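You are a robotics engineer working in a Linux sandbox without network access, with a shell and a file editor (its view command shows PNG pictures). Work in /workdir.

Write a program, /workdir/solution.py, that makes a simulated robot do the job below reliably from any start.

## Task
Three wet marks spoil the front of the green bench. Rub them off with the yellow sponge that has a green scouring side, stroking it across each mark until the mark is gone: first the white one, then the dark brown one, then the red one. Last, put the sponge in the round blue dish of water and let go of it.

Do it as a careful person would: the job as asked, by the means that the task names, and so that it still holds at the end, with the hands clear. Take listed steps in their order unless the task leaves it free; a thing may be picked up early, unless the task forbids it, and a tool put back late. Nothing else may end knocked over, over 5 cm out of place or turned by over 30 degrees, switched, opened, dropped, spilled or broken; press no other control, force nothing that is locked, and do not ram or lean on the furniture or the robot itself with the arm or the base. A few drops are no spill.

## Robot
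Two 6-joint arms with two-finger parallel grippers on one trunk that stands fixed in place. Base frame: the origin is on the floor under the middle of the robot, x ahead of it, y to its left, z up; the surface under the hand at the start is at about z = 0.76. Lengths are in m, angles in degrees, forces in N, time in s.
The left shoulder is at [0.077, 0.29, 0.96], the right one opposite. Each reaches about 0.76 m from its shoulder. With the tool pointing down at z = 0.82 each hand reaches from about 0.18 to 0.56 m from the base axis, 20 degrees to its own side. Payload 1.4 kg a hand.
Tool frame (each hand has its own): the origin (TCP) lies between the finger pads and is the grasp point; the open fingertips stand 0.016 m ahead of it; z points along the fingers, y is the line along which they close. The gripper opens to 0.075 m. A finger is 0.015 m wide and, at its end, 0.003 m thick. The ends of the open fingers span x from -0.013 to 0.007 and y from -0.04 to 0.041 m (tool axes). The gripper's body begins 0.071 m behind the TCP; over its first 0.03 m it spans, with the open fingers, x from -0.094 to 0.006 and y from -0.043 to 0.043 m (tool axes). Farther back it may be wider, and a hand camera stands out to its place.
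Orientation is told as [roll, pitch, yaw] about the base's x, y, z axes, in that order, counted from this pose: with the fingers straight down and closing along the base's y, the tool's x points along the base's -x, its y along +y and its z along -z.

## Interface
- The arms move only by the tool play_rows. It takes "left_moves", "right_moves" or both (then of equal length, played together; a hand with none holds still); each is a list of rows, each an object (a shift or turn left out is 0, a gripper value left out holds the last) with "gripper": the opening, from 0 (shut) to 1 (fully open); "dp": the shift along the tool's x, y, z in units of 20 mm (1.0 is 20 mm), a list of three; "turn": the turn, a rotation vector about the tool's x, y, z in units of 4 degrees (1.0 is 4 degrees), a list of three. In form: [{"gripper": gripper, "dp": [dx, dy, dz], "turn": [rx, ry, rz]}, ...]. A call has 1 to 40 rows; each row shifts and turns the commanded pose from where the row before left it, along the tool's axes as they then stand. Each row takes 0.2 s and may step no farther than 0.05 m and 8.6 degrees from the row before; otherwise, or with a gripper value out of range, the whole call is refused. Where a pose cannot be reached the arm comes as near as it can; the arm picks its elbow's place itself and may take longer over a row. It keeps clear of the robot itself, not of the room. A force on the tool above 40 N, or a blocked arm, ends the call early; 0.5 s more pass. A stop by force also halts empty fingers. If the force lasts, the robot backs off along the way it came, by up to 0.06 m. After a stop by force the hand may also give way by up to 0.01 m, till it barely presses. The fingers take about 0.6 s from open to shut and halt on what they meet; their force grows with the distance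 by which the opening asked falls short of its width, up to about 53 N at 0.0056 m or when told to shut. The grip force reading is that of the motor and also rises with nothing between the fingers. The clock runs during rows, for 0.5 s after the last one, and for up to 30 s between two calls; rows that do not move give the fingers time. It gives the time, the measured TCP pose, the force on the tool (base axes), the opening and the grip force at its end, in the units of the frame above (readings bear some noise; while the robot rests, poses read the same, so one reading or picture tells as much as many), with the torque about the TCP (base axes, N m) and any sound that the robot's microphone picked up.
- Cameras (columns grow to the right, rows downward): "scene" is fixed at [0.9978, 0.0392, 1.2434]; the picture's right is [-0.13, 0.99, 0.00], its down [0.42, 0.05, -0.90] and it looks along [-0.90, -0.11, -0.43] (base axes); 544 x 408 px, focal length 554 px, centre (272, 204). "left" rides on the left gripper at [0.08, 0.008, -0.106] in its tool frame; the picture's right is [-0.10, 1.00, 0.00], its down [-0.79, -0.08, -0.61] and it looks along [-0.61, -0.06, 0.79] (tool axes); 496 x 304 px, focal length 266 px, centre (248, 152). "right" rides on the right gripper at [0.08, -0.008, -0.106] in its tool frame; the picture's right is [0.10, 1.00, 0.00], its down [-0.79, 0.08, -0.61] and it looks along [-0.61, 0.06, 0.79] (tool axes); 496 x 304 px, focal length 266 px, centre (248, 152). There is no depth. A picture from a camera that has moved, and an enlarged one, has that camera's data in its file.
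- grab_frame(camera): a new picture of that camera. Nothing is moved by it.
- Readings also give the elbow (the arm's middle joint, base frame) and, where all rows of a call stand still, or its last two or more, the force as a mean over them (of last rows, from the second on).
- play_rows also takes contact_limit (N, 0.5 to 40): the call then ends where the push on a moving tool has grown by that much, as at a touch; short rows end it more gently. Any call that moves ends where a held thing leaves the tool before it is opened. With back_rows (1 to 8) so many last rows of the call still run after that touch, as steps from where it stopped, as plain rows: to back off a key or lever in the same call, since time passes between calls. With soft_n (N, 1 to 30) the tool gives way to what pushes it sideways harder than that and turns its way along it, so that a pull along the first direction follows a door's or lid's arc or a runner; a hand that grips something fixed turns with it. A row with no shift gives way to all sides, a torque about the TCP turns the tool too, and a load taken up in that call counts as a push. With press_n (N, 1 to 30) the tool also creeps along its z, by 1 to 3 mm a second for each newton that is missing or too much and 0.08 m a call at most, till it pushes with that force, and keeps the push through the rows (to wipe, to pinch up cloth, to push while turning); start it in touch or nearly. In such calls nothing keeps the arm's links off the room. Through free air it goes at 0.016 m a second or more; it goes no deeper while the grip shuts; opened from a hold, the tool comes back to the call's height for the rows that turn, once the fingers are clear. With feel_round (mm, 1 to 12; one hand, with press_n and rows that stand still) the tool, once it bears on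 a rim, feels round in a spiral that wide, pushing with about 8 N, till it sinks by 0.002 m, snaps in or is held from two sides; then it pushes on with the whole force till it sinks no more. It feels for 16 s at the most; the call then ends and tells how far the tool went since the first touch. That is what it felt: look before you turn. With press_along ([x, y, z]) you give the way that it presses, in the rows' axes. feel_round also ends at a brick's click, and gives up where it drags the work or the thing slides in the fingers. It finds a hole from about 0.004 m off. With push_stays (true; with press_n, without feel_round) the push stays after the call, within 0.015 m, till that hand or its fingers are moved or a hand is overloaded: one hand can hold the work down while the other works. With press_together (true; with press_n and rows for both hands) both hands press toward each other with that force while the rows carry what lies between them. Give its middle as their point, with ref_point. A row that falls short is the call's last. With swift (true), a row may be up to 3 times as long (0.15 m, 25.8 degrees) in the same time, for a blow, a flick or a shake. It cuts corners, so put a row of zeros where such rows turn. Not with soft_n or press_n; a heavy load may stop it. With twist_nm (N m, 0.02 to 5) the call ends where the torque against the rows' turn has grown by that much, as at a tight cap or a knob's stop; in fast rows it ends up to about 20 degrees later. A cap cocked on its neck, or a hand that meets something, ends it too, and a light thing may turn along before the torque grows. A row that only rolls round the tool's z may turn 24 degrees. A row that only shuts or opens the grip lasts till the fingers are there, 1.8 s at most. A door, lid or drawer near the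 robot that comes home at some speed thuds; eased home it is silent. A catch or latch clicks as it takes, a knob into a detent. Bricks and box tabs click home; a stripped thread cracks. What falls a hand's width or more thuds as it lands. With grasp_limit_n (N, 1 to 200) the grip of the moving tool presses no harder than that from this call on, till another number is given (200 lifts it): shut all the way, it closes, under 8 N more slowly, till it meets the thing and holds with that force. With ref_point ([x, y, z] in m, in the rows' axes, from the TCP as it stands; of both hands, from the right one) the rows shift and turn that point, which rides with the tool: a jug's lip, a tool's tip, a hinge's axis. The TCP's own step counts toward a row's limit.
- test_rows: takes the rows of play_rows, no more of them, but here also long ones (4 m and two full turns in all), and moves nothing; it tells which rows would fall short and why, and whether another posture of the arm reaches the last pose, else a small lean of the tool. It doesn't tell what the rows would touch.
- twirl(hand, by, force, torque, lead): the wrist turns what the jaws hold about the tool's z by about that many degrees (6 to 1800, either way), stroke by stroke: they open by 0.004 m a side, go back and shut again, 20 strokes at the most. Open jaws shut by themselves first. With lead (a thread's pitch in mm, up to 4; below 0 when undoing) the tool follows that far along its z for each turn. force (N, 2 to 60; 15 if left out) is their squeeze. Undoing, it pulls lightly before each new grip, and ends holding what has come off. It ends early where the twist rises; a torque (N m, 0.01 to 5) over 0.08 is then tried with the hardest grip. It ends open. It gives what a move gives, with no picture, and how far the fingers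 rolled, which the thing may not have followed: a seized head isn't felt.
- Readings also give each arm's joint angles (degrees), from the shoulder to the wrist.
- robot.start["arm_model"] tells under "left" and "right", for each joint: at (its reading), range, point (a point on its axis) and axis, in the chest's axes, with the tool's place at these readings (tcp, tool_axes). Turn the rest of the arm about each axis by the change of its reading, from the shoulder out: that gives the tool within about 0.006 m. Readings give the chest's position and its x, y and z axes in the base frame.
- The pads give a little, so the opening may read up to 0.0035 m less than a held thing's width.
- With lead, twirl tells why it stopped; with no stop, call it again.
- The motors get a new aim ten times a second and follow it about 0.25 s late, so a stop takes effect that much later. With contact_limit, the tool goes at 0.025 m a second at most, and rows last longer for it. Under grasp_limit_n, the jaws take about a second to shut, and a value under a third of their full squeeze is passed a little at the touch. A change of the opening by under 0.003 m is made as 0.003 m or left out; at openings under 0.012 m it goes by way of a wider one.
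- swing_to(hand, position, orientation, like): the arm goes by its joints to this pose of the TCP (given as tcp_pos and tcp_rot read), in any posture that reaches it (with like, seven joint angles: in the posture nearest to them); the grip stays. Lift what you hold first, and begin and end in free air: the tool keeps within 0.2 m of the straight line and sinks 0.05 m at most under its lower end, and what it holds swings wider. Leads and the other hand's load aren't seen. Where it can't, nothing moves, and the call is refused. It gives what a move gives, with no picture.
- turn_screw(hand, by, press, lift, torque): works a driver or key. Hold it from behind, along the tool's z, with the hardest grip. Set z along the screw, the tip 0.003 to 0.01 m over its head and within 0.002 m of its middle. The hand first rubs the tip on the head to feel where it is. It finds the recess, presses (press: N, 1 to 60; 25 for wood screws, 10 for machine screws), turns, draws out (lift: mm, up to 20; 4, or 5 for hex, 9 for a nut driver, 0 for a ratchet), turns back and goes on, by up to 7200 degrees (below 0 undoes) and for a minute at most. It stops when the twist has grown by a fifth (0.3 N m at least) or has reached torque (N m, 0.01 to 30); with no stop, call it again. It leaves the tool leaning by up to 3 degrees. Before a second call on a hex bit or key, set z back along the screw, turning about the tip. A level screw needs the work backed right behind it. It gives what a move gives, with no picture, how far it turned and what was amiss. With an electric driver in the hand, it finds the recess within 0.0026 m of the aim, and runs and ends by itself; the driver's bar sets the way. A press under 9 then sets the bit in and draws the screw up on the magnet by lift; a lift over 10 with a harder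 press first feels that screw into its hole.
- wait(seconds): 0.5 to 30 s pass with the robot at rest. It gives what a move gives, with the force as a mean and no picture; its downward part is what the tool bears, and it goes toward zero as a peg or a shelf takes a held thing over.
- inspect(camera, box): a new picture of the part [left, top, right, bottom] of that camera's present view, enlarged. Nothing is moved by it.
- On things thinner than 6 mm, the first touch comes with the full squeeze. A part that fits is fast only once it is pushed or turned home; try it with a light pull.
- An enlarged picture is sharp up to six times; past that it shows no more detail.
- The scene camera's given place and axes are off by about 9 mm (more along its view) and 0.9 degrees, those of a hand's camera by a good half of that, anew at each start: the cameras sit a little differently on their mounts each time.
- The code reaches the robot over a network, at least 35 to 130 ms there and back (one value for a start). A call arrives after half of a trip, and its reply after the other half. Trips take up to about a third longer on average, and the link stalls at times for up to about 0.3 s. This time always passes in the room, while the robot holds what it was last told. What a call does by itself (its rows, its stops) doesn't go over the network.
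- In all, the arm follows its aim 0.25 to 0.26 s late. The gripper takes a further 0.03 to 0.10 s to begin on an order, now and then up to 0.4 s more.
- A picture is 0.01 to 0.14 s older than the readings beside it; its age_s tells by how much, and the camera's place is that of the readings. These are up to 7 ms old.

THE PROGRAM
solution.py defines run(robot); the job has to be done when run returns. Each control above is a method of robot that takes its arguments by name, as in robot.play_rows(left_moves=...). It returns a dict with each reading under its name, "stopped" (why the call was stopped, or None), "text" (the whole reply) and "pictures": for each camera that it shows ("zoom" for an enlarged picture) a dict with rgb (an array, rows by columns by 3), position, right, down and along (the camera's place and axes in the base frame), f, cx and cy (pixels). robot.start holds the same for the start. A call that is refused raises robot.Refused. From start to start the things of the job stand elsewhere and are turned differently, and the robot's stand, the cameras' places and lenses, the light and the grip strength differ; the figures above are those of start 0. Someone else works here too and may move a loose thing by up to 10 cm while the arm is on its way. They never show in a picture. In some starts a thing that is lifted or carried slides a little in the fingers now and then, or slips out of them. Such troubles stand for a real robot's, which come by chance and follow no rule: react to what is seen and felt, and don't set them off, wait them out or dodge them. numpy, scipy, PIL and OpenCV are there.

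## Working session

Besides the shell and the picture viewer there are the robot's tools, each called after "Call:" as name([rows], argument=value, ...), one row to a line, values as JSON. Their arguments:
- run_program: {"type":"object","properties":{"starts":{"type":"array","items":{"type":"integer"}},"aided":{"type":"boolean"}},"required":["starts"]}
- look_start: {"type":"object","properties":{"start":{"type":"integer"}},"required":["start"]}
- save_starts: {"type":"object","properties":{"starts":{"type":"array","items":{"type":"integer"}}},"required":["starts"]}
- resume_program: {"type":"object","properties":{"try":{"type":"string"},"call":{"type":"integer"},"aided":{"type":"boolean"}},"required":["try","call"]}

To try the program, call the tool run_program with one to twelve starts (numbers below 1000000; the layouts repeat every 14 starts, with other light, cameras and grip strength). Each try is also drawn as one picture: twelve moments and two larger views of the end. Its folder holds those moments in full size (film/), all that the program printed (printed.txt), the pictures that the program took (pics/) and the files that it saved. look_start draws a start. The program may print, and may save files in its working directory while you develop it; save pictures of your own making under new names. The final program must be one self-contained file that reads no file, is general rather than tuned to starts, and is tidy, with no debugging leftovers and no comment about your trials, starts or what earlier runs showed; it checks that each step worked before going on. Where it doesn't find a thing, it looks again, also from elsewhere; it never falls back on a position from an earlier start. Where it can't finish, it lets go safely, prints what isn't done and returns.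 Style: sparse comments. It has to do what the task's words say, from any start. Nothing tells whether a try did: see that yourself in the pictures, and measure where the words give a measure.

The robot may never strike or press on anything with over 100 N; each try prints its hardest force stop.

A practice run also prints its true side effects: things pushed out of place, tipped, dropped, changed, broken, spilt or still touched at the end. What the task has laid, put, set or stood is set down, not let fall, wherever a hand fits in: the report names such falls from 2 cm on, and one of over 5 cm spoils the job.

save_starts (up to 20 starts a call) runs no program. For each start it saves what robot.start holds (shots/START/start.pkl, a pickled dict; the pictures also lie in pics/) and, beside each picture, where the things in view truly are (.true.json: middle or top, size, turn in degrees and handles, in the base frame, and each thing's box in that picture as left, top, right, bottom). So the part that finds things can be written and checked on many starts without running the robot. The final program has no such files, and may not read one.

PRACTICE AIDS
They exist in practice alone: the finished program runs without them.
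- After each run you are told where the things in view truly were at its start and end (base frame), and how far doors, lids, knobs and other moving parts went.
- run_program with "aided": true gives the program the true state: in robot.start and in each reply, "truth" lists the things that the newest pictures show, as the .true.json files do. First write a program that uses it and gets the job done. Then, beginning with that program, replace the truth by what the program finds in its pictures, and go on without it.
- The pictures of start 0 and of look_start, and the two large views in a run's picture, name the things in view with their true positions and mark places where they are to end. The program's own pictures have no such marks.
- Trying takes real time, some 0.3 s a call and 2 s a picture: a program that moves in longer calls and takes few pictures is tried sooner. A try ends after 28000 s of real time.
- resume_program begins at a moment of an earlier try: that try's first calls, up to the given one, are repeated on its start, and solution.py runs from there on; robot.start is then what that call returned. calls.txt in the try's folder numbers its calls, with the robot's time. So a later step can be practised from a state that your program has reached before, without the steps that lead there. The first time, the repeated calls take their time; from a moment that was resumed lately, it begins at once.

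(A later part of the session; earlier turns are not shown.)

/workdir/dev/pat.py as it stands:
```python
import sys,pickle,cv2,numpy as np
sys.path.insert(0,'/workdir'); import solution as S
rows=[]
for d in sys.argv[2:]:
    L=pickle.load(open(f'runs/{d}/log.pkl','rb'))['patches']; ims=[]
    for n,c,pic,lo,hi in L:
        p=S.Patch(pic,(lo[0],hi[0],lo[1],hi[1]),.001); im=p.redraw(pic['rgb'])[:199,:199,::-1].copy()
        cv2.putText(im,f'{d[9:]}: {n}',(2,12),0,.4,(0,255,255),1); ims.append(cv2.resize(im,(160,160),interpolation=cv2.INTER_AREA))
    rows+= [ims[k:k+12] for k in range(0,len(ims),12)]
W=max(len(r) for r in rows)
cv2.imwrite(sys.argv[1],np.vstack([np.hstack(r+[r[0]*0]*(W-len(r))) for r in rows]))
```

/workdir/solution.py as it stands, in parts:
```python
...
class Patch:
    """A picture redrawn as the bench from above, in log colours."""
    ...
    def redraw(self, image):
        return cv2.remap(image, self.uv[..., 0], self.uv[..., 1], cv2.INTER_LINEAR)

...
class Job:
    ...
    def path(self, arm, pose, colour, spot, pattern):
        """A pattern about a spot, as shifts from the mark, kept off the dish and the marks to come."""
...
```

View /tmp/bench31.png

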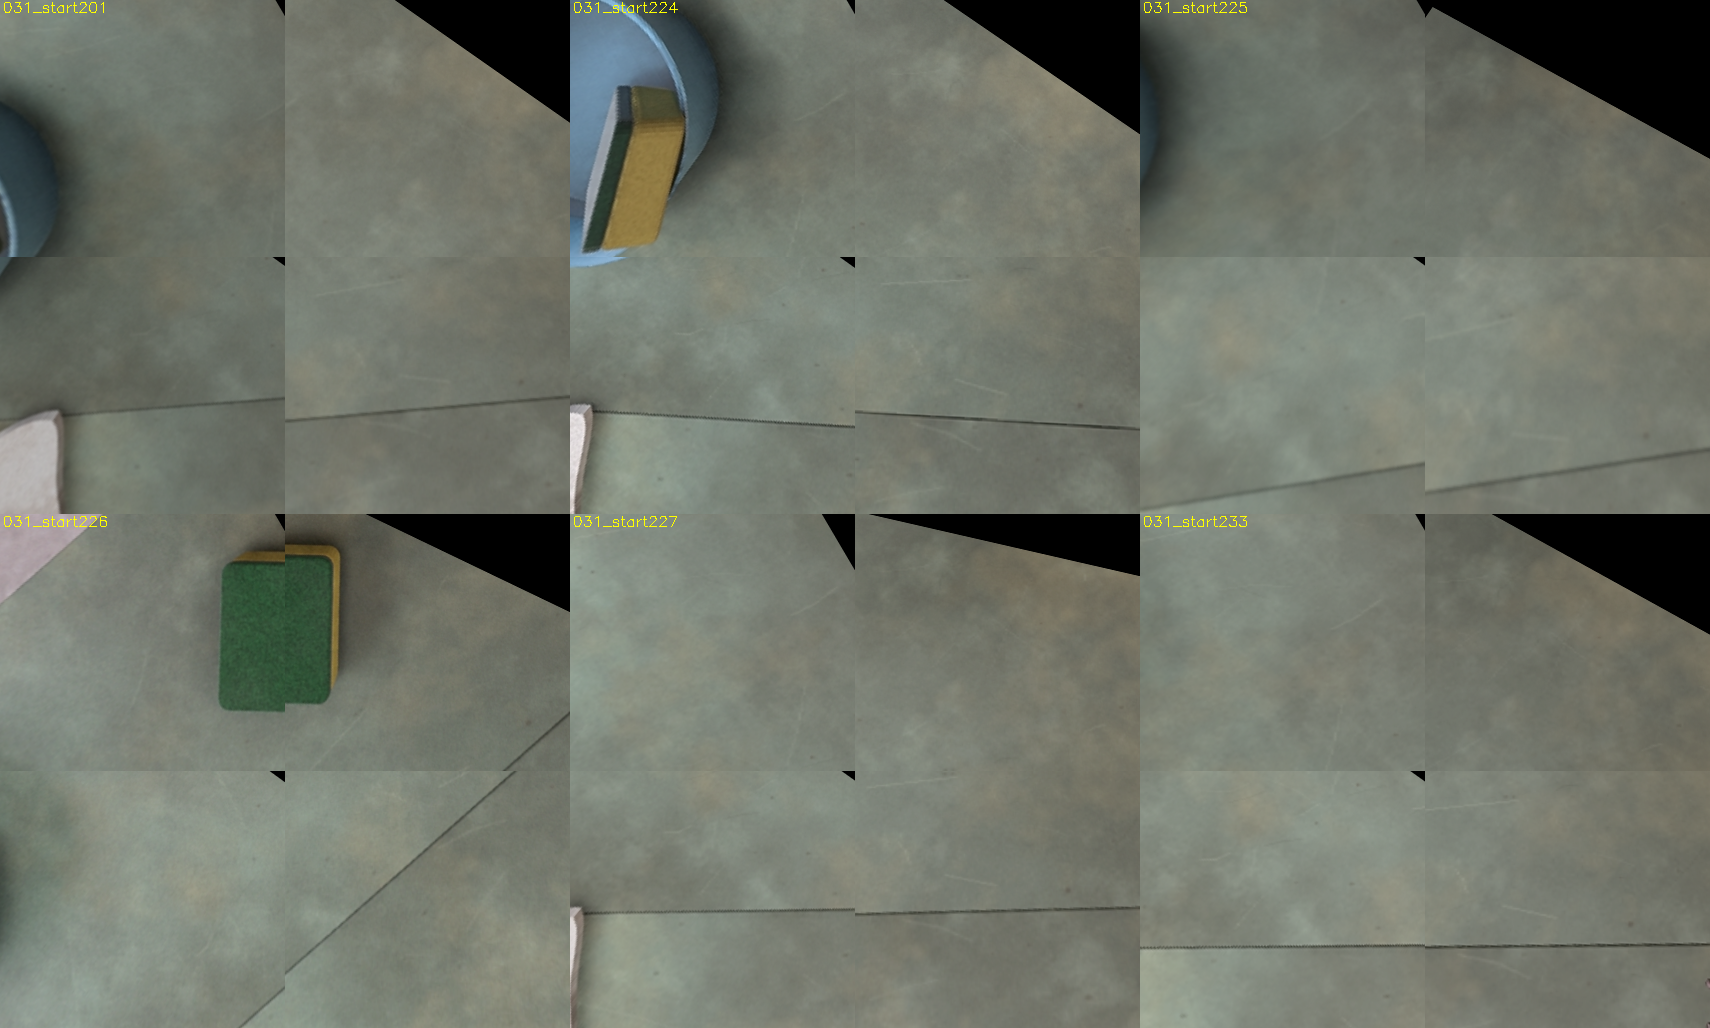

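View /workdir/runs/033_start231/film.png

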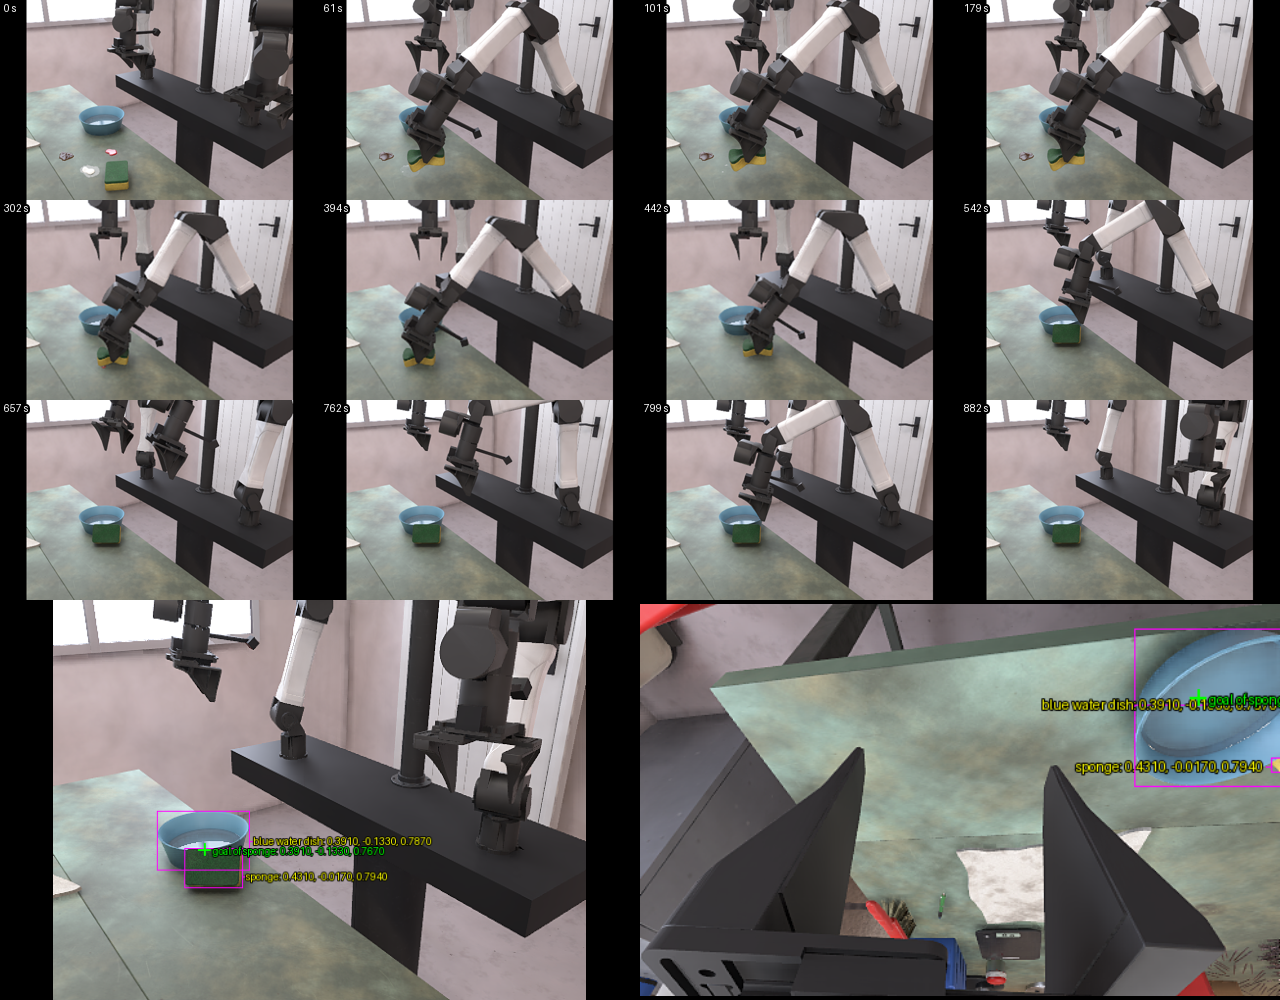

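```bash
cd /workdir && grep -n -A200 INJECT runs/033_start231/log.txt | grep -v -E "servo|stroke|lowering" | cut -c1-260 | head -130
```

```text
300:[395 450.1] INJECT outer rim
301-[401 457.0] lost left [  0.382   -0.136    0.8724  -0.6    -39.7    -53.9   ] err [ 0.0011 -0.0004  0.0014] 0.0303 0.1 sponge [0.431, -0.017, 0.794] zs [0.778 0.778 0.81  0.81 ] rel [-0.0673  0.1097 -0.0784] dish-sponge [-0.04  -0.116]
302-[401 457.0] TROUBLE the sponge is not in the hand
303-[408 466.4] in dish 0.0 0.14796246895409806
304-[411 469.9] share [('sponge', 'left', 0.13, 0.13), ('dish', 'left', 0.0, 0.0)]
305-[416 478.0] pick left flipped [ 0.4495 -0.0609  0.7755] 140.52752308366087 0.03595190528383291 [  0.4495  -0.0609   0.7825   0.     -30.     -39.4725]
307-[418 479.8] refit [ 0.4398 -0.0536  0.785 ] [-11.9302  -9.6401 -38.1995] 0.69 0.48 18.79 True
309-[420 481.6] refit [ 0.4461 -0.0711  0.7756] [-52.8404   0.0181 -65.4605] 0.76 0.59 5.99 False
310-[420 481.6] TROUBLE the sponge does not lie as it did
311-[426 488.7] in dish 0.0 0.14802692236769316
312-[429 492.1] share [('sponge', 'left', 0.13, 0.13), ('dish', 'left', 0.0, 0.0)]
313-[434 500.4] pick left flipped [ 0.4521 -0.0628  0.7755] 141.70343962574452 0.029392939924436187 [  0.4521  -0.0628   0.7825   0.     -40.     -38.2966]
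315-[436 502.3] refit [ 0.448  -0.064   0.7696] [-53.9849  -3.5887 -64.4087] 0.75 0.7 11.58 False
316-[436 502.3] TROUBLE the sponge does not lie as it did
317-[442 509.4] in dish 0.0 0.14810741453578957
318-[445 512.9] share [('sponge', 'left', 0.13, 0.13), ('dish', 'left', 0.0, 0.0)]
319-[450 521.2] pick left edge [ 0.4377 -0.0486  0.7911] -62.950200171378 0.0359519052838328 [  0.4377  -0.0486   0.7825   0.     -30.     -62.9502]
320-[450 521.2] TROUBLE the sponge is out of reach
321-[456 528.5] in dish 0.0 0.14756407925831666
322-[459 532.0] share [('sponge', 'left', 0.13, 0.13), ('dish', 'left', 0.0, 0.0)]
323-[464 540.4] pick left flipped [ 0.4513 -0.061   0.7755] 141.0491615272123 0.039107248708828146 [  0.4513  -0.061    0.7825   0.     -20.     -38.9508]
325-[466 542.1] refit [ 0.423  -0.025   0.8151] [ -0.1121   0.1463 -38.56  ] 0.64 0.5 16.21 True
326-[466 542.1] TROUBLE the sponge does not lie as it did
327-[472 549.2] in dish 0.0 0.14769953484087875
328-[478 555.5] share [('sponge', 'left', 0.13, 0.13), ('dish', 'left', 0.0, 0.0)]
329-[482 562.5] pick left edge [ 0.438  -0.0481  0.7911] -61.9228347704438 0.03595190528383291 [  0.438   -0.0481   0.7825   0.     -30.     -61.9228]
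330-[482 562.5] TROUBLE the sponge is out of reach
331-[488 570.0] in dish 0.0 0.14810870873651558
332-[491 573.5] share [('sponge', 'left', 0.13, 0.13), ('dish', 'left', 0.0, 0.0)]
333-[496 581.8] pick left flipped [ 0.4516 -0.0613  0.7755] 141.9156512289484 0.015951905283832907 [  0.4516  -0.0613   0.7825   0.     -30.     -38.0843]
335-[498 583.7] refit [ 0.438  -0.0511  0.7858] [-11.0447  -8.5633 -37.1935] 0.66 0.52 17.81 True
337-[500 585.1] refit [ 0.4483 -0.0711  0.7725] [-53.8455  -1.3848 -65.3915] 0.74 0.59 11.06 False
338-[500 585.1] TROUBLE the sponge does not lie as it did
339-[506 592.0] in dish 0.0 0.14828119316114952
340-[509 595.5] share [('sponge', 'left', 0.13, 0.13), ('dish', 'left', 0.0, 0.0)]
341-[514 603.8] pick left flipped [ 0.4507 -0.0605  0.7755] 140.90069682697165 0.019107248708828146 [  0.4507  -0.0605   0.7825   0.     -20.     -39.0993]
343-[516 605.7] refit [ 0.4234 -0.0249  0.8162] [ -0.083    0.1213 -38.6067] 0.66 0.47 15.14 True
345-[518 607.4] refit [0.3475 0.0885 0.951 ] [-33.0326 -12.8056 -34.7845] 0.09 0.52 12.64 False
346-[518 607.4] TROUBLE the sponge does not lie as it did
347-[524 614.1] in dish 0.0 0.14749126998713472
348-[527 617.6] share [('sponge', 'left', 0.13, 0.13), ('dish', 'left', 0.0, 0.0)]
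349-[532 626.2] pick left flipped [ 0.4505 -0.0615  0.7755] -38.4281318922422 0.009392939924436187 [  0.4505  -0.0615   0.7825   0.     -40.     -38.4281]
351-[534 628.2] refit [ 0.4474 -0.0639  0.7703] [-54.1084  -4.2194 -64.5725] 0.75 0.69 11.56 False
352-[534 628.2] TROUBLE the sponge does not lie as it did
353-[540 635.3] in dish 0.0 0.14728362854135202
354-[558 655.6] survey {'sponge': array([ 0.4309, -0.037 ,  0.76  ]), 'dish': array([ 0.3803, -0.1526,  0.76  ])}
355-[558 655.6] TROUBLE the sponge was not where it was last seen
356-[565 661.8] in dish 0.0 0.48314452139613817
357-[572 671.4] share [('sponge', 'left', 0.13, 0.13), ('dish', 'left', 0.0, 0.0)]
358-[576 678.6] pick left edge [ 0.4364 -0.0505  0.7911] -64.4794505849998 0.03595190528383291 [  0.4364  -0.0505   0.7825   0.     -30.     -64.4795]
359-[576 678.6] TROUBLE the sponge is out of reach
360-[582 686.2] in dish 0.0 0.14751792358653235
361-[588 692.6] share [('sponge', 'left', 0.13, 0.13), ('dish', 'left', 0.0, 0.0)]
362-[592 699.8] pick left flipped [ 0.4514 -0.0606  0.7755] 140.4759006070517 -0.004048094716167093 [  0.4514  -0.0606   0.7825   0.     -30.     -39.5241]
363-[592 699.8] TROUBLE the sponge is out of reach
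364-[598 707.3] in dish 0.0 0.14749976720365024
365-[601 710.8] share [('sponge', 'left', 0.13, 0.13), ('dish', 'left', 0.0, 0.0)]
366-[606 719.2] pick left edge [ 0.4378 -0.0476  0.7911] -62.195023208733254 0.03595190528383291 [  0.4378  -0.0476   0.7825   0.     -30.     -62.195 ]
367-[606 719.2] TROUBLE the sponge is out of reach
368-[612 726.7] in dish 0.0 0.14634816035145523
369-[615 730.1] share [('sponge', 'left', 0.13, 0.13), ('dish', 'left', 0.0, 0.0)]
370-[620 738.6] pick left flipped [ 0.4505 -0.0612  0.7755] 140.597357425206 -0.004048094716167204 [  0.4505  -0.0612   0.7825   0.     -30.     -39.4026]
371-[620 738.6] TROUBLE the sponge is out of reach
372-[626 746.1] in dish 0.0 0.1458256880733945
373-[629 749.6] share [('sponge', 'left', 0.13, 0.13), ('dish', 'left', 0.0, 0.0)]
374-[637 760.8] pick left flipped [ 0.4554 -0.0669  0.7755] 141.23573055666807 -0.004048094716167204 [  0.4554  -0.0669   0.7825   0.     -30.     -38.7643]
375-[637 760.8] TROUBLE the sponge is out of reach
376-[642 766.9] in dish 0.0 0.1468931769919675
377-[645 770.4] share [('sponge', 'left', 0.13, 0.13), ('dish', 'left', 0.0, 0.0)]
378-[650 778.9] pick left flipped [ 0.452  -0.0609  0.7755] 140.72413363326947 -0.004048094716167093 [  0.452   -0.0609   0.7825   0.     -30.     -39.2759]
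379-[650 778.9] TROUBLE the sponge is out of reach
380-[656 786.5] in dish 0.0 0.14655490051584377
381-[659 790.0] share [('sponge', 'left', 0.13, 0.13), ('dish', 'left', 0.0, 0.0)]
382-[664 798.4] pick left edge [ 0.4373 -0.0478  0.7911] -62.70627259428976 0.03595190528383291 [  0.4373  -0.0478   0.7825   0.     -30.     -62.7063]
383-[664 798.4] TROUBLE the sponge is out of reach
384-[670 805.9] in dish 0.0 0.1465997513697684
385-[676 812.3] share [('sponge', 'left', 0.13, 0.13), ('dish', 'left', 0.0, 0.0)]
386-[680 819.5] pick left flipped [ 0.4515 -0.0623  0.7755] 140.80969569255393 -0.004048094716167093 [  0.4515  -0.0623   0.7825   0.     -30.     -39.1903]
387-[680 819.5] TROUBLE the sponge is out of reach
388-[686 827.0] in dish 0.0 0.14563727729556875
389-[689 830.5] share [('sponge', 'left', 0.13, 0.13), ('dish', 'left', 0.0, 0.0)]
390-[694 838.9] pick left flipped [ 0.4497 -0.0608  0.7755] 140.59878176771292 -0.004048094716167093 [  0.4497  -0.0608   0.7825   0.     -30.     -39.4012]
391-[694 838.9] TROUBLE the sponge is out of reach
392-[700 846.4] in dish 0.0 0.1464379340477395
393-[703 849.8] share [('sponge', 'left', 0.13, 0.13), ('dish', 'left', 0.0, 0.0)]
394-[708 858.2] pick left edge [ 0.4365 -0.0472  0.7911] -63.01258291316827 0.03595190528383291 [  0.4365  -0.0472   0.7825   0.     -30.     -63.0126]
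395-[708 858.2] TROUBLE the sponge is out of reach
396-[710 862.7] END ['dish'] 20 1213
397-[716 871.8] STOP left None ['left hand out of reach, approached as far as the arm can: row 6 (row 6: joint 4 at its end (1 is at the shoulder); short by 0.009 m and 6.0 degrees)'] [  0.298    0.0912   1.05     0.     -10.298  -54.1623] [  0.3395   0.1055  
398-[716 871.8] EXTRA {'left hand out of reach, approached as far as the arm can': 'row 6 (row 6: joint 4 at its end (1 is at the shoulder); short by 0.009 m and 6.0 degrees)'}
```

```bash
cd /workdir && head -299 runs/033_start231/log.txt | grep -v -E "servo|lowering|refit|held fit|EXTRA" | cut -c1-230 | head -190
```

```text
[9 9.6] survey {'white': array([0.5509, 0.0898, 0.76  ]), 'brown': array([ 0.5737, -0.0283,  0.76  ]), 'red': array([0.447 , 0.0437, 0.76  ]), 'sponge': array([0.5048, 0.1778, 0.76  ]), 'dish': array([ 0.3833, -0.1386,  0.76  ])}
[14 15.2] share [('sponge', 'left', 0.0, 10.66), ('white', 'left', 0.0, 0.7), ('brown', 'left', 0.18, 0.53), ('red', 'left', 0.0, 0.0), ('dish', 'left', 0.0, 0.0)]
[14 15.2] pick left flat [0.5175 0.1752 0.7755] 54.95112414065602 0.019451133319415698 [  0.5175   0.1752   0.7825   0.     -40.      54.9511]
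[32 30.8] gripped left [  0.4993   0.1779   0.7827  -0.7    -38.7     57.3   ] err [ 0.0005 -0.0012 -0.0021] 0.0315 12.0 sponge [0.504, 0.186, 0.777] zs [0.764 0.765 0.764 0.765] rel [ 0.0094  0.0004 -0.0057] dish-sponge [-0.113 -
[34 32.2] share [('white', 'left', 0.0, 0.7), ('brown', 'left', 0.18, 0.53), ('red', 'left', 0.0, 0.0), ('dish', 'left', 0.0, 0.0)]
[35 32.2] overlap 0.73 11.8 0.0313
[41 40.5] miss [-0.0009  0.0151 -0.0509]
[43 41.5] miss [ 0.0011  0.0024 -0.0466]
[49 46.5] touch left [  0.5792   0.0924   0.7889  -0.3    -40.1    -22.9   ] err [ 0.0047 -0.0038  0.0207] 0.0315 12.2 sponge [0.581, 0.095, 0.777] zs [0.789 0.765 0.766 0.764] rel [ 0.0006  0.0031 -0.0119] dish-sponge [-0.19  -0.
[50 46.5] miss [-0.0055 -0.0057 -0.0155]
[52 50.8] stroke 2 [0.0085 0.0012 0.025 ] [ 0.4    -1.7    -0.3208] [-0.028  0.    -0.003  0.     7.     0.   ] 12.1 [5.7, -2.7, 2.1] True
[53 53.3] stroke 0 [-0.0012  0.0028  0.0233] [ 0.3     0.8    -0.2208] [-0.004  0.     0.005  0.     2.     0.   ] 12.7 [-5.4, 2.4, 7.7] True
[54 55.6] stroke 2 [ 0.0034 -0.      0.0247] [ 0.2    -0.5    -0.1208] [-0.0339 -0.0008 -0.003  -0.28    8.19    0.    ] 12.7 [8.2, -2.2, 1.0] True
[55 58.0] stroke 0 [-0.0014 -0.0006  0.0234] [0.2    0.6    0.0792] [-0.0032 -0.002   0.005  -0.21    1.44    0.    ] 13.0 [-7.9, 3.8, 6.1] True
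[58 61.1] remains [(36, array([-0.0118, -0.0291])), (27, array([ 0.0121, -0.0104])), (19, array([-0.0024, -0.0349]))] 2546 False
[61 62.9] miss [-0.0032 -0.0018 -0.0504]
[67 67.9] touch left [  0.5651   0.0596   0.7906  -0.9    -40.3    -23.2   ] err [ 0.0039 -0.0033  0.0166] 0.0315 12.1 sponge [0.569, 0.066, 0.777] zs [0.789 0.765 0.767 0.765] rel [ 0.0011  0.0074 -0.0136] dish-sponge [-0.178 -0.
[68 67.9] miss [-0.0052 -0.0024 -0.0155]
[70 71.9] stroke 2 [-0.0007 -0.0022  0.0235] [-0.2     0.3     0.2792] [-0.0363 -0.0008 -0.003  -0.42    8.54    0.    ] 12.7 [9.2, -2.6, 1.4] True
[71 73.8] stroke 0 [ 0.0022 -0.0009  0.0226] [ 0.     -0.2     0.0792] [-0.0022 -0.0016  0.005  -0.35    1.02    0.    ] 12.5 [-2.2, 0.1, 5.6] True
[72 75.8] stroke 2 [-0.0001 -0.001   0.0233] [-0.4    -0.1     0.1792] [-0.0359  0.0008 -0.003  -0.28    8.33    0.    ] 12.1 [6.6, -3.8, 2.8] True
[73 77.5] stroke 0 [ 0.0002 -0.0002  0.022 ] [-0.2    -0.3     0.2792] [-0.0037 -0.0009  0.005  -0.35    1.16    0.    ] 12.7 [-10.4, 5.7, 7.4] True
[76 80.9] remains [(36, array([ 0.0071, -0.0082])), (34, array([ 0.0003, -0.0023])), (7, array([0.0253, 0.0201]))] 173 False
[80 83.4] miss [-0.0007  0.0029 -0.0515]
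[86 88.6] touch left [  0.5699   0.051    0.7916  -0.9    -40.2    -23.3   ] err [ 0.0036 -0.0044  0.017 ] 0.0315 12.8 sponge [0.574, 0.057, 0.777] zs [0.789 0.766 0.768 0.765] rel [ 0.0014  0.0071 -0.0146] dish-sponge [-0.183 -0.
[87 88.6] miss [-0.0053  0.0025 -0.0155]
[89 92.5] stroke 2 [-0.003 -0.002  0.021] [-0.3     0.7    -0.0208] [-0.0358  0.0015 -0.003   0.      8.4     0.    ] 12.3 [3.5, -1.6, 0.6] True
[90 94.4] stroke 0 [-0.0045 -0.0017  0.0206] [ 0.      0.6    -0.0208] [-0.0039 -0.0008  0.005  -0.21    1.37    0.    ] 12.8 [-7.0, 3.1, 5.1] True
[91 96.4] stroke 2 [-0.0034  0.0004  0.0213] [-0.2     0.5     0.2792] [-0.0337  0.0029 -0.003   0.21    7.91    0.    ] 12.0 [5.5, -4.0, 1.9] True
[92 98.1] stroke 0 [ 0.0004 -0.0018  0.0207] [-0.1     0.2     0.0792] [-0.0007  0.0004  0.005  -0.21    0.95    0.    ] 12.0 [-9.9, 4.8, 5.9] True
[95 101.2] remains [(39, array([-0.0038,  0.0027])), (16, array([-0.0108,  0.0077])), (12, array([0.0188, 0.0278]))] 114 False
[98 103.0] miss [-0.0019 -0.0018 -0.0528]
[104 108.3] touch left [  0.5451   0.0589   0.7908  -0.8    -40.     -23.3   ] err [ 0.0038 -0.0045  0.0165] 0.0315 11.8 sponge [0.549, 0.065, 0.777] zs [0.789 0.765 0.768 0.765] rel [ 0.0012  0.0071 -0.0138] dish-sponge [-0.158 -
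[105 108.3] miss [-0.0059  0.0014 -0.0155]
[107 111.1] stroke 0 [ 0.0027 -0.0016  0.0231] [ 0.     -1.     -0.2208] [-0.001   0.0017  0.005  -0.14    0.81    0.    ] 12.8 [-6.6, 3.6, 5.3] True
[108 112.6] stroke 2 [ 0.0012 -0.0019  0.0231] [-0.1    -0.2     0.2792] [-0.0313  0.0026 -0.003   0.35    7.56    0.    ] 12.4 [3.1, -1.6, 1.8] True
[109 113.9] stroke 0 [0.0022 0.0005 0.0227] [ 0.     -0.3     0.2792] [-0.0029  0.0028  0.005  -0.14    1.51    0.    ] 12.2 [-6.3, 2.2, 4.0] True
[112 117.4] remains [(19, array([ 0.0006, -0.0001])), (12, array([0.0226, 0.0251]))] 78 False
[116 119.9] miss [-0.0018 -0.0006 -0.0524]
[122 125.2] touch left [  0.5438   0.0578   0.7899  -1.     -40.2    -23.3   ] err [ 0.003  -0.0046  0.016 ] 0.0315 12.4 sponge [0.548, 0.064, 0.777] zs [0.789 0.765 0.767 0.765] rel [ 0.0014  0.0074 -0.0129] dish-sponge [-0.157 -
[123 125.2] miss [-0.0055  0.0039 -0.0155]
[125 128.1] stroke 0 [ 0.0016 -0.0015  0.0236] [-0.1    -0.6    -0.1208] [-0.0045  0.0025  0.005  -0.14    1.72    0.    ] 12.4 [-1.0, 0.4, 4.3] True
[126 129.4] stroke 2 [ 0.0005 -0.0023  0.023 ] [-0.2    -0.2     0.2792] [-0.0322  0.004  -0.003   0.42    7.7     0.    ] 12.0 [5.7, -4.2, 2.1] True
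[127 130.8] stroke 0 [-0.0005 -0.0011  0.022 ] [-0.1     0.4     0.1792] [-0.0057  0.0035  0.005  -0.07    2.14    0.    ] 12.5 [-2.6, 0.8, 5.0] True
[130 134.1] remains [(12, array([0.022 , 0.0253]))] 34 False
[133 135.8] miss [-0.0002  0.0034 -0.0517]
[139 141.1] touch left [  0.5857   0.0725   0.7909  -0.7    -40.2    -23.4   ] err [ 0.0032 -0.0042  0.0172] 0.0315 12.3 sponge [0.589, 0.078, 0.777] zs [0.789 0.765 0.768 0.765] rel [ 0.0008  0.0064 -0.0139] dish-sponge [-0.198 -
[140 141.1] miss [-0.0043  0.005  -0.0155]
[142 145.6] stroke 2 [ 0.0029 -0.0018  0.0235] [ 0.3    -0.5    -0.0208] [-0.0325  0.0056 -0.003   0.56    7.84    0.    ] 12.4 [7.3, -3.8, 1.1] True
[143 148.0] stroke 0 [-0.0044 -0.0005  0.0228] [ 0.1     0.7    -0.1208] [-0.0053  0.0043  0.005   0.      1.86    0.    ] 12.3 [-9.0, 2.8, 4.6] True
[144 150.3] stroke 2 [-0.0013  0.0008  0.0231] [ 0.2     0.2    -0.2208] [-0.0346  0.0069 -0.003   0.35    8.19    0.    ] 12.2 [5.0, -3.4, 2.3] True
[145 152.7] stroke 0 [-0.0008  0.0005  0.022 ] [ 0.      0.3    -0.1208] [-0.0023  0.0046  0.005  -0.07    1.37    0.    ] 12.7 [-9.2, 3.0, 6.4] True
[148 156.1] remains [(14, array([-0.0018,  0.0024]))] 140 False
[151 157.8] miss [-0.002   0.0039 -0.0529]
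[157 163.1] touch left [  0.5843   0.0754   0.7908  -0.7    -40.1    -23.3   ] err [ 0.0024 -0.0059  0.0173] 0.0315 12.0 sponge [0.588, 0.08, 0.777] zs [0.789 0.765 0.768 0.765] rel [ 0.0016  0.0057 -0.0138] dish-sponge [-0.197 -0
[158 163.1] miss [-0.0046  0.0045 -0.0155]
[160 167.5] stroke 2 [ 0.0023 -0.0002  0.0236] [-0.2    -0.4     0.0792] [-0.0337  0.0063 -0.003   0.21    8.05    0.    ] 13.1 [6.0, -2.7, 2.0] True
[161 170.1] stroke 0 [-0.0003 -0.0012  0.0227] [-0.1     0.1    -0.0208] [-0.0017  0.0043  0.005  -0.07    1.16    0.    ] 12.9 [-10.9, 5.3, 6.6] True
[162 172.6] stroke 2 [ 0.0015 -0.0004  0.0234] [ 0.1    -0.3    -0.0208] [-0.0352  0.0064 -0.003   0.35    8.33    0.    ] 12.2 [6.6, -2.8, 2.7] True
[163 175.2] stroke 0 [0.0016 0.0012 0.0227] [ 0.     -0.1     0.0792] [-0.0016  0.0051  0.005   0.      1.09    0.    ] 12.8 [-2.1, 1.1, 5.0] True
[166 178.6] remains [] 17 False
[170 180.9] miss [-0.0037  0.0032 -0.0569]
[175 185.4] touch left [  0.5715   0.0813   0.7926  -0.9    -40.2    -23.3   ] err [ 0.0019 -0.007   0.0152] 0.0315 11.9 sponge [0.575, 0.086, 0.778] zs [0.789 0.766 0.769 0.766] rel [ 0.0014  0.0057 -0.0146] dish-sponge [-0.184 -
[176 185.4] miss [-0.005   0.005  -0.0155]
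[178 189.8] stroke 2 [-0.0033 -0.001   0.0209] [ 0.      0.7    -0.0208] [-0.0363  0.0067 -0.003   0.28    8.54    0.    ] 12.2 [4.3, -4.1, 1.6] True
[179 191.2] stroke 1 [ 0.0003 -0.0065  0.0199] [ 0.5     1.3    -0.2208] [-0.014  0.015  0.     3.     5.     0.   ] 12.6 [-8.4, -0.6, 4.1] True
[180 193.1] stroke 0 [-0.0004 -0.002   0.0204] [ 0.      0.     -0.2208] [-0.0027  0.0043  0.005   0.      1.16    0.    ] 12.8 [-7.8, 2.4, 5.6] True
[181 195.1] stroke 3 [ 0.0023 -0.0038  0.0216] [-0.8     0.6     0.4792] [-0.014 -0.015  0.    -3.     5.     0.   ] 12.1 [-2.5, 4.0, 4.7] True
[182 197.2] stroke 2 [-0.0001 -0.0032  0.0212] [-0.4     0.5     0.0792] [-0.034   0.0074 -0.003   0.28    8.05    0.    ] 12.5 [8.5, -4.2, 0.5] True
[183 198.5] stroke 1 [ 0.0083 -0.006   0.0194] [-1.2    -1.      0.0792] [-0.0142  0.0195  0.      2.65    4.09    0.    ] 11.8 [2.6, -3.8, 4.1] True
[184 200.4] stroke 0 [-0.0021 -0.0032  0.0204] [-0.6    -0.1    -0.1208] [-0.0024  0.0057  0.005   0.      1.16    0.    ] 12.5 [-5.4, 2.3, 4.4] True
[187 203.5] remains [] 0 False
[188 203.5] share [('brown', 'left', 0.0, 0.53), ('red', 'left', 0.0, 0.0), ('dish', 'left', 0.0, 0.0)]
[189 203.5] overlap 0.74 11.7 0.0313
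[195 210.3] miss [ 0.0026 -0.0022 -0.0519]
[201 215.5] touch left [  0.5925  -0.0398   0.7934  -1.     -40.3    -32.1   ] err [ 0.0022 -0.0068  0.0172] 0.0315 12.3 sponge [0.597, -0.032, 0.778] zs [0.789 0.765 0.768 0.766] rel [-0.0003  0.009  -0.0154] dish-sponge [-0.206 
[202 215.5] miss [-0.0007  0.0004 -0.0155]
[204 219.8] stroke 2 [-0.0003  0.0021  0.0226] [-0.2     0.3     0.3199] [-0.0339  0.0097 -0.003   0.56    7.7     0.    ] 12.3 [6.7, -4.7, 1.6] True
[205 222.1] stroke 0 [0.0009 0.0016 0.0243] [ 0.     -0.3     0.2199] [-0.001   0.0079  0.005   0.42    1.23    0.    ] 12.2 [-13.3, 8.6, 3.7] True
[206 224.5] stroke 2 [-0.0023  0.0003  0.0223] [0.1    0.     0.2199] [-0.0337  0.0082 -0.003   0.7     7.49    0.    ] 12.5 [2.8, -1.1, 3.0] True
[207 226.7] stroke 0 [-0.0016  0.0023  0.0235] [ 0.2    -0.1     0.2199] [-0.0043  0.0068  0.005   0.42    1.44    0.    ] 12.6 [-10.8, 7.7, 3.8] True
[210 231.2] remains [] 2041 False
[213 234.2] miss [-0.0024  0.0044 -0.0521]
[219 239.5] touch left [  0.5917  -0.0477   0.794   -1.     -40.3    -32.    ] err [-0.0004 -0.0086  0.0172] 0.0315 11.7 sponge [0.597, -0.04, 0.777] zs [0.789 0.765 0.768 0.766] rel [ 0.0004  0.0093 -0.017 ] dish-sponge [-0.206 -
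[220 239.5] miss [-0.0045  0.0069 -0.0155]
[222 243.8] stroke 2 [-0.0023 -0.0025  0.0206] [0.     0.2    0.1199] [-0.0321  0.008  -0.003   0.63    7.49    0.    ] 13.0 [7.0, -5.0, 2.6] True
[223 245.1] stroke 1 [-0.0035  0.0008  0.02  ] [0.8    0.3    0.0199] [-0.02    0.0237  0.      3.49    4.79    0.    ] 12.5 [-0.7, -1.9, 2.1] True
[224 247.3] stroke 0 [-0.0002 -0.0012  0.0213] [ 0.7     0.3    -0.0801] [-0.0031  0.0052  0.005   0.28    1.51    0.    ] 12.4 [-7.8, 5.0, 3.3] True
[225 249.0] stroke 3 [ 0.0007 -0.0014  0.0212] [0.     0.3    0.4199] [-0.0156 -0.0124  0.     -2.44    4.58    0.    ] 12.4 [-1.9, 5.0, 2.3] True
[226 251.2] stroke 2 [-0.002  -0.0007  0.0209] [-0.3     0.5     0.5199] [-0.0305  0.0097 -0.003   0.63    7.35    0.    ] 12.3 [9.7, -6.1, 1.0] True
[227 252.6] stroke 1 [-0.0018 -0.0012  0.02  ] [-0.1     0.3     0.2199] [-0.0176  0.0232  0.      2.93    4.58    0.    ] 12.7 [-4.2, -0.2, 3.1] True
[228 254.5] stroke 0 [ 0.0017 -0.0006  0.0215] [-0.2    -0.2    -0.0801] [-0.003  0.006  0.005 -0.21   1.3    0.   ] 12.4 [-15.8, 8.3, 4.9] True
[231 259.0] remains [] 44 False
[232 259.0] share [('red', 'left', 0.0, 0.0), ('dish', 'left', 0.0, 0.0)]
[233 259.0] overlap 0.74 11.9 0.0313
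[239 264.1] miss [-0.0023 -0.0014 -0.0465]
[246 270.4] touch left [  0.4645   0.0224   0.7888  -1.1    -40.2    -33.5   ] err [-0.0001 -0.0098  0.0138] 0.0315 12.5 sponge [0.471, 0.03, 0.777] zs [0.789 0.764 0.767 0.764] rel [ 0.0012  0.0099 -0.0118] dish-sponge [-0.08  -0
[247 270.4] miss [-0.0102  0.0062 -0.0155]
[249 274.7] stroke 2 [ 0.0043 -0.0017  0.0204] [-0.1    -0.6     0.0958] [-0.0291  0.0102 -0.003   0.84    7.      0.    ] 12.2 [4.2, -3.6, 1.6] True
[250 277.0] stroke 0 [-0.0165 -0.0017  0.0164] [-0.4     3.9     0.3958] [-0.0042  0.0064  0.005  -0.07    1.44    0.    ] 12.8 [-8.6, 6.4, 10.5] True
[251 279.4] stroke 2 [0.004  0.0002 0.0201] [ 0.1    -0.5     0.0958] [-0.0321  0.0114 -0.003   0.91    7.42    0.    ] 12.6 [3.7, -4.4, 1.3] True
[252 281.7] stroke 0 [ 0.0031 -0.0003  0.0173] [ 0.3     0.3    -0.0042] [0.0073 0.0076 0.005  0.21   0.     0.    ] 12.7 [-9.1, 6.2, 9.0] True
[255 284.8] remains [(364, array([0.0315, 0.0231])), (30, array([-0.0287,  0.0495])), (26, array([-0.0125,  0.014 ])), (18, array([ 0.0095, -0.009 ]))] 2113 True
[259 287.1] miss [-0.0052  0.0092 -0.0524]
[261 288.0] miss [-0.0004  0.0047 -0.0477]
[267 293.0] touch left [  0.4921   0.0566   0.788   -0.7    -39.6    -33.4   ] err [ 0.0004 -0.0102  0.0163] 0.0315 13.0 sponge [0.496, 0.061, 0.777] zs [0.788 0.764 0.767 0.764] rel [ 0.0008  0.0058 -0.011 ] dish-sponge [-0.105 -
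[268 293.0] miss [-0.0004  0.003  -0.0155]
[270 297.1] stroke 2 [0.0031 0.0031 0.022 ] [ 0.9    -0.8    -0.5042] [-0.0349  0.0112 -0.003   0.84    7.77    0.    ] 12.2 [0.0, -2.8, 3.7] True
[271 299.8] STOP left stopped in row 10 (left hand): the force on the tool passed its limit at 40 N (the readings are from after the stop); the commanded pose is now the measured one [] [  0.4288   0.1155   0.7623   0.14   -30.93 
[271 299.8] stroke 0 [-0.023   0.0028  0.0231] [-0.1     4.8     1.1958] [0.0052 0.0078 0.005  0.     0.     0.    ] 12.3 [0.7, -1.2, 2.6] False
[272 301.9] stroke 2 [0.0045 0.0082 0.0217] [ 0.8    -1.     -1.1042] [-0.037   0.0091 -0.003   0.21    8.33    0.    ] 13.0 [4.6, -4.3, 2.7] True
[273 304.5] stroke 0 [-0.0077  0.0082  0.019 ] [0.1    2.8    0.3958] [0.0052 0.0078 0.011  0.     0.     0.    ] 13.3 [-16.4, 8.1, 20.2] True
[276 307.4] remains [(256, array([0.0249, 0.0332])), (32, array([0.0045, 0.0062])), (17, array([-0.0219, -0.032 ])), (17, array([-0.0439, -0.009 ]))] 883 True
[279 309.0] miss [-0.003  -0.0051 -0.0475]
[285 314.0] touch left [  0.5234   0.0907   0.7886   0.     -39.9    -34.2   ] err [ 0.0051 -0.0018  0.0126] 0.0315 12.6 sponge [0.528, 0.096, 0.777] zs [0.789 0.764 0.767 0.764] rel [ 0.0008  0.007  -0.0116] dish-sponge [-0.137 -
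[286 314.0] miss [-0.0066 -0.0029 -0.0155]
[288 318.7] stroke 2 [0.0019 0.0046 0.0187] [ 1.7     0.     -1.9042] [-0.04    0.0033 -0.003  -0.35    9.      0.    ] 12.1 [5.4, -3.9, 2.4] True
[289 321.5] stroke 0 [0.0029 0.0085 0.0206] [ 0.      0.1    -0.0042] [0.0052 0.0078 0.017  0.     0.     0.    ] 12.6 [-6.7, 4.0, 5.1] True
[290 324.3] stroke 2 [-0.0012  0.0037  0.0187] [ 0.7     0.5    -1.8042] [-0.04    0.0001 -0.003  -1.54    9.      0.    ] 12.9 [6.2, -4.3, 2.1] True
[291 326.9] stroke 0 [0.0014 0.0033 0.0199] [-0.1     0.      0.0958] [0.0032 0.0019 0.016  0.     0.     0.    ] 12.7 [-7.3, 3.3, 4.8] True
[294 329.6] remains [(46, array([0.0014, 0.004 ])), (42, array([-0.0683, -0.0419])), (40, array([-0.0205, -0.0265])), (39, array([-0.0473, -0.0662]))] 460 True
[297 331.1] miss [ 0.0032 -0.0018 -0.0453]
[304 337.4] touch left [  0.5249   0.0931   0.7862  -0.5    -40.3    -33.7   ] err [ 0.0071 -0.003   0.0154] 0.0316 13.0 sponge [0.528, 0.098, 0.776] zs [0.788 0.764 0.766 0.764] rel [-0.0001  0.0058 -0.0102] dish-sponge [-0.137 -
[305 337.4] miss [-0.0066 -0.     -0.0155]
[307 341.6] stroke 2 [0.0053 0.0007 0.0206] [ 0.5    -0.9    -1.9042] [-0.0391 -0.0025 -0.003  -2.      8.65    0.    ] 12.9 [2.3, -2.2, 4.5] True
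[308 344.4] stroke 0 [0.0004 0.0014 0.0215] [ 0.3    -0.2    -0.0042] [ 0.0022 -0.0004  0.015   0.07    0.      0.    ] 12.4 [-9.0, 5.2, 6.4] True
[309 347.3] stroke 2 [0.0047 0.0008 0.0206] [-0.1    -0.6    -1.9042] [-0.04  -0.003 -0.003 -2.     9.     0.   ] 12.7 [7.1, -3.7, 1.6] True
[310 349.8] stroke 0 [-0.0005  0.0003  0.0202] [ 0.      0.2    -0.0042] [ 0.0019 -0.0015  0.014  -0.14    0.14    0.    ] 13.2 [-8.4, 3.7, 8.6] True
[313 352.5] remains [(42, array([-0.0697, -0.0459])), (39, array([-0.0487, -0.0703])), (32, array([-0.0583, -0.0718])), (25, array([-0.022 , -0.0299]))] 99 False
[316 354.1] miss [ 0.0036 -0.0025 -0.0444]
[323 359.9] touch left [  0.4549   0.0458   0.7851  -0.7    -40.4    -33.8   ] err [ 0.0052 -0.005   0.0158] 0.0316 13.1 sponge [0.46, 0.053, 0.776] zs [0.788 0.764 0.766 0.763] rel [ 0.0002  0.0088 -0.0091] dish-sponge [-0.069 -0
[324 359.9] miss [-0.0071 -0.0021 -0.0155]
[326 364.3] stroke 2 [ 0.0068 -0.0027  0.0222] [-1.     -1.4    -0.4042] [-0.04   -0.0036 -0.003  -1.93    9.      0.    ] 13.0 [5.1, -3.9, 1.9] True
[327 367.2] STOP left stopped in row 11 (left hand): the force on the tool passed its limit at 40 N (the readings are from after the stop); the commanded pose is now the measured one [] [  0.3708   0.0947   0.7614  -2.63   -29.7  
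[327 367.2] stroke 0 [-0.0348 -0.0018  0.0231] [-0.2     6.8     0.2958] [ 0.0023 -0.0017  0.013  -0.14    0.      0.    ] 12.5 [-2.3, 0.9, 2.6] False
[328 369.1] stroke 2 [ 0.0084 -0.002   0.0216] [-0.4    -1.7    -0.6042] [-0.04   -0.0016 -0.003  -1.23    9.      0.    ] 13.3 [3.9, -3.6, 4.4] True
[329 371.7] stroke 0 [-0.0054 -0.0018  0.0209] [-0.1     1.6    -0.1042] [ 0.0023 -0.0017  0.017  -0.14    0.      0.    ] 12.7 [-6.4, 5.2, 6.6] True
[332 374.4] remains [(25, array([0.0477, 0.016 ]))] 199 False
[336 376.7] miss [-0.0033  0.0025 -0.0493]
[342 381.8] touch left [  0.5024   0.0603   0.7869  -0.7    -40.8    -33.8   ] err [ 0.0069 -0.0037  0.0156] 0.0315 13.1 sponge [0.507, 0.066, 0.776] zs [0.788 0.764 0.766 0.764] rel [ 0.0007  0.0073 -0.0109] dish-sponge [-0.116 -
[343 381.8] miss [-0.0081  0.0015 -0.0155]
[345 386.3] stroke 2 [0.0033 0.0006 0.0207] [ 0.7    -0.7    -1.5042] [-0.04   -0.0003 -0.003  -0.95    9.      0.    ] 12.7 [4.6, -3.6, 1.4] True
[346 389.0] stroke 0 [0.0035 0.0018 0.0203] [ 0.2    -0.2    -0.0042] [ 0.0061 -0.0004  0.016  -0.07    0.      0.    ] 12.9 [-6.4, 4.7, 6.7] True
[347 391.8] stroke 2 [0.0055 0.0011 0.0204] [ 0.     -0.9    -1.3042] [-0.04   -0.0007 -0.003  -1.44    9.      0.    ] 12.8 [4.6, -3.2, 2.0] True
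[348 394.3] stroke 0 [ 0.0034 -0.0005  0.0207] [ 0.1    -0.3    -0.1042] [ 0.0037 -0.0016  0.015  -0.21    0.14    0.    ] 12.6 [-5.7, 3.8, 4.9] True
[351 397.0] remains [(45, array([ 0.0061, -0.0029]))] 95 False
[354 398.8] miss [-0.0027  0.0004 -0.0475]
[360 403.8] touch left [  0.5092   0.0583   0.7886  -0.6    -40.7    -33.8   ] err [ 0.0066 -0.0048  0.0137] 0.0315 12.1 sponge [0.514, 0.064, 0.777] zs [0.789 0.764 0.767 0.765] rel [ 0.0008  0.0074 -0.0116] dish-sponge [-0.123 -
[361 403.8] miss [-0.0082 -0.0001 -0.0155]
[363 408.2] stroke 2 [0.0022 0.0007 0.0199] [-0.1    -0.6    -1.1042] [-0.04   -0.0014 -0.003  -1.44    9.      0.    ] 13.4 [4.5, -3.2, 2.3] True
[364 411.0] stroke 0 [0.0038 0.001  0.0209] [-0.1    -0.5    -0.1042] [ 0.0013 -0.0013  0.014  -0.28    0.35    0.    ] 13.3 [-6.7, 3.6, 4.2] True
[365 413.7] stroke 2 [ 0.0007 -0.001   0.0203] [ 0.1    -0.2    -1.0042] [-0.04   -0.0019 -0.003  -1.37    9.      0.    ] 12.7 [4.8, -4.4, 2.4] True
[366 416.3] stroke 0 [-0.0031 -0.0003  0.0192] [ 0.1     0.5    -0.1042] [-0.0013 -0.002   0.013  -0.21    0.7     0.    ] 13.1 [-9.9, 4.8, 5.7] True
[369 419.3] remains [] 59 False
[373 421.8] miss [-0.0017 -0.0007 -0.0454]
[380 427.7] touch left [  0.4675   0.029    0.786   -0.7    -41.1    -33.6   ] err [ 0.007  -0.0063  0.0153] 0.0316 12.7 sponge [0.472, 0.035, 0.776] zs [0.788 0.764 0.766 0.763] rel [ 0.0004  0.0075 -0.01  ] dish-sponge [-0.081 -
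[381 427.7] miss [-0.0089  0.0021 -0.0155]
[383 432.0] stroke 2 [ 0.0077 -0.0027  0.0215] [-1.     -1.7    -0.4042] [-0.04   -0.0012 -0.003  -1.44    9.      0.    ] 12.4 [4.9, -4.5, 1.5] True
[384 433.7] stroke 1 [0.0076 0.0048 0.0199] [-0.4    -1.7    -0.3042] [-0.0163  0.024   0.      3.      4.37    0.    ] 12.8 [-6.8, 0.5, 7.4] True
[385 435.9] stroke 0 [-0.0078 -0.0002  0.0198] [0.5    2.     0.0958] [ 0.0008 -0.0018  0.012  -0.28    0.35    0.    ] 12.8 [-9.1, 5.5, 7.4] True
[386 437.6] stroke 3 [0.0078 0.0084 0.0204] [ 1.2    -1.1     0.1958] [-0.0161 -0.0114  0.     -2.44    4.37    0.    ] 12.5 [-3.8, 8.4, 5.6] True
[387 440.2] stroke 2 [ 0.005  -0.0015  0.0213] [-0.4    -1.4     0.1958] [-0.04    0.0007 -0.003  -0.74    9.      0.    ] 13.0 [6.2, -4.1, 2.1] True
[388 441.8] stroke 1 [ 0.0052 -0.0008  0.0196] [-0.3    -1.1    -0.0042] [-0.0216  0.0207  0.      3.28    5.56    0.    ] 12.9 [-6.2, 0.1, 7.2] True
[389 443.9] stroke 0 [-0.0175 -0.0029  0.0184] [-0.5     4.8     0.2958] [ 0.0063 -0.0017  0.011  -0.63    0.      0.    ] 13.2 [-13.8, 9.0, 17.7] True
[392 446.8] remains [] 0 False
[393 446.8] share [('dish', 'left', 0.0, 0.0)]
[394 446.8] overlap 0.74 12.3 0.0313
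```

```bash
cd /workdir && python dev/pat.py /tmp/pat.png 033_start231 && python -c "
from PIL import Image; print(Image.open('/tmp/pat.png').size)"
```

```text
(1920, 320)
```

```bash
cd /workdir && cat dev/pat.py; python - <<'EOF'
import pickle,sys,cv2,numpy as np
sys.path.insert(0,'/workdir')
import solution as S
L=pickle.load(open('runs/033_start231/log.pkl','rb'))
ims=[]
for n,c,pic,p0,p1 in L['patches']:
    P=S.Patch(pic,(p0[0],p1[0]+.0005,p0[1],p1[1]+.0005),0.0007)
    im=P.redraw(pic['rgb'])[:280,:280,::-1].copy(); cv2.putText(im,str(n),(2,14),0,.5,(0,255,255),1); ims.append(im)
while len(ims)%6: ims.append(ims[0]*0)
cv2.imwrite('/tmp/pat.png',np.vstack([np.hstack(ims[k:k+6]) for k in range(0,len(ims),6)]))
EOF
```

```text
import sys,pickle,cv2,numpy as np
sys.path.insert(0,'/workdir'); import solution as S
rows=[]
for d in sys.argv[2:]:
    L=pickle.load(open(f'runs/{d}/log.pkl','rb'))['patches']; ims=[]
    for n,c,pic,lo,hi in L:
        p=S.Patch(pic,(lo[0],hi[0],lo[1],hi[1]),.001); im=p.redraw(pic['rgb'])[:199,:199,::-1].copy()
        cv2.putText(im,f'{d[9:]}: {n}',(2,12),0,.4,(0,255,255),1); ims.append(cv2.resize(im,(160,160),interpolation=cv2.INTER_AREA))
    rows+= [ims[k:k+12] for k in range(0,len(ims),12)]
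W=max(len(r) for r in rows)
cv2.imwrite(sys.argv[1],np.vstack([np.hstack(r+[r[0]*0]*(W-len(r))) for r in rows]))
```

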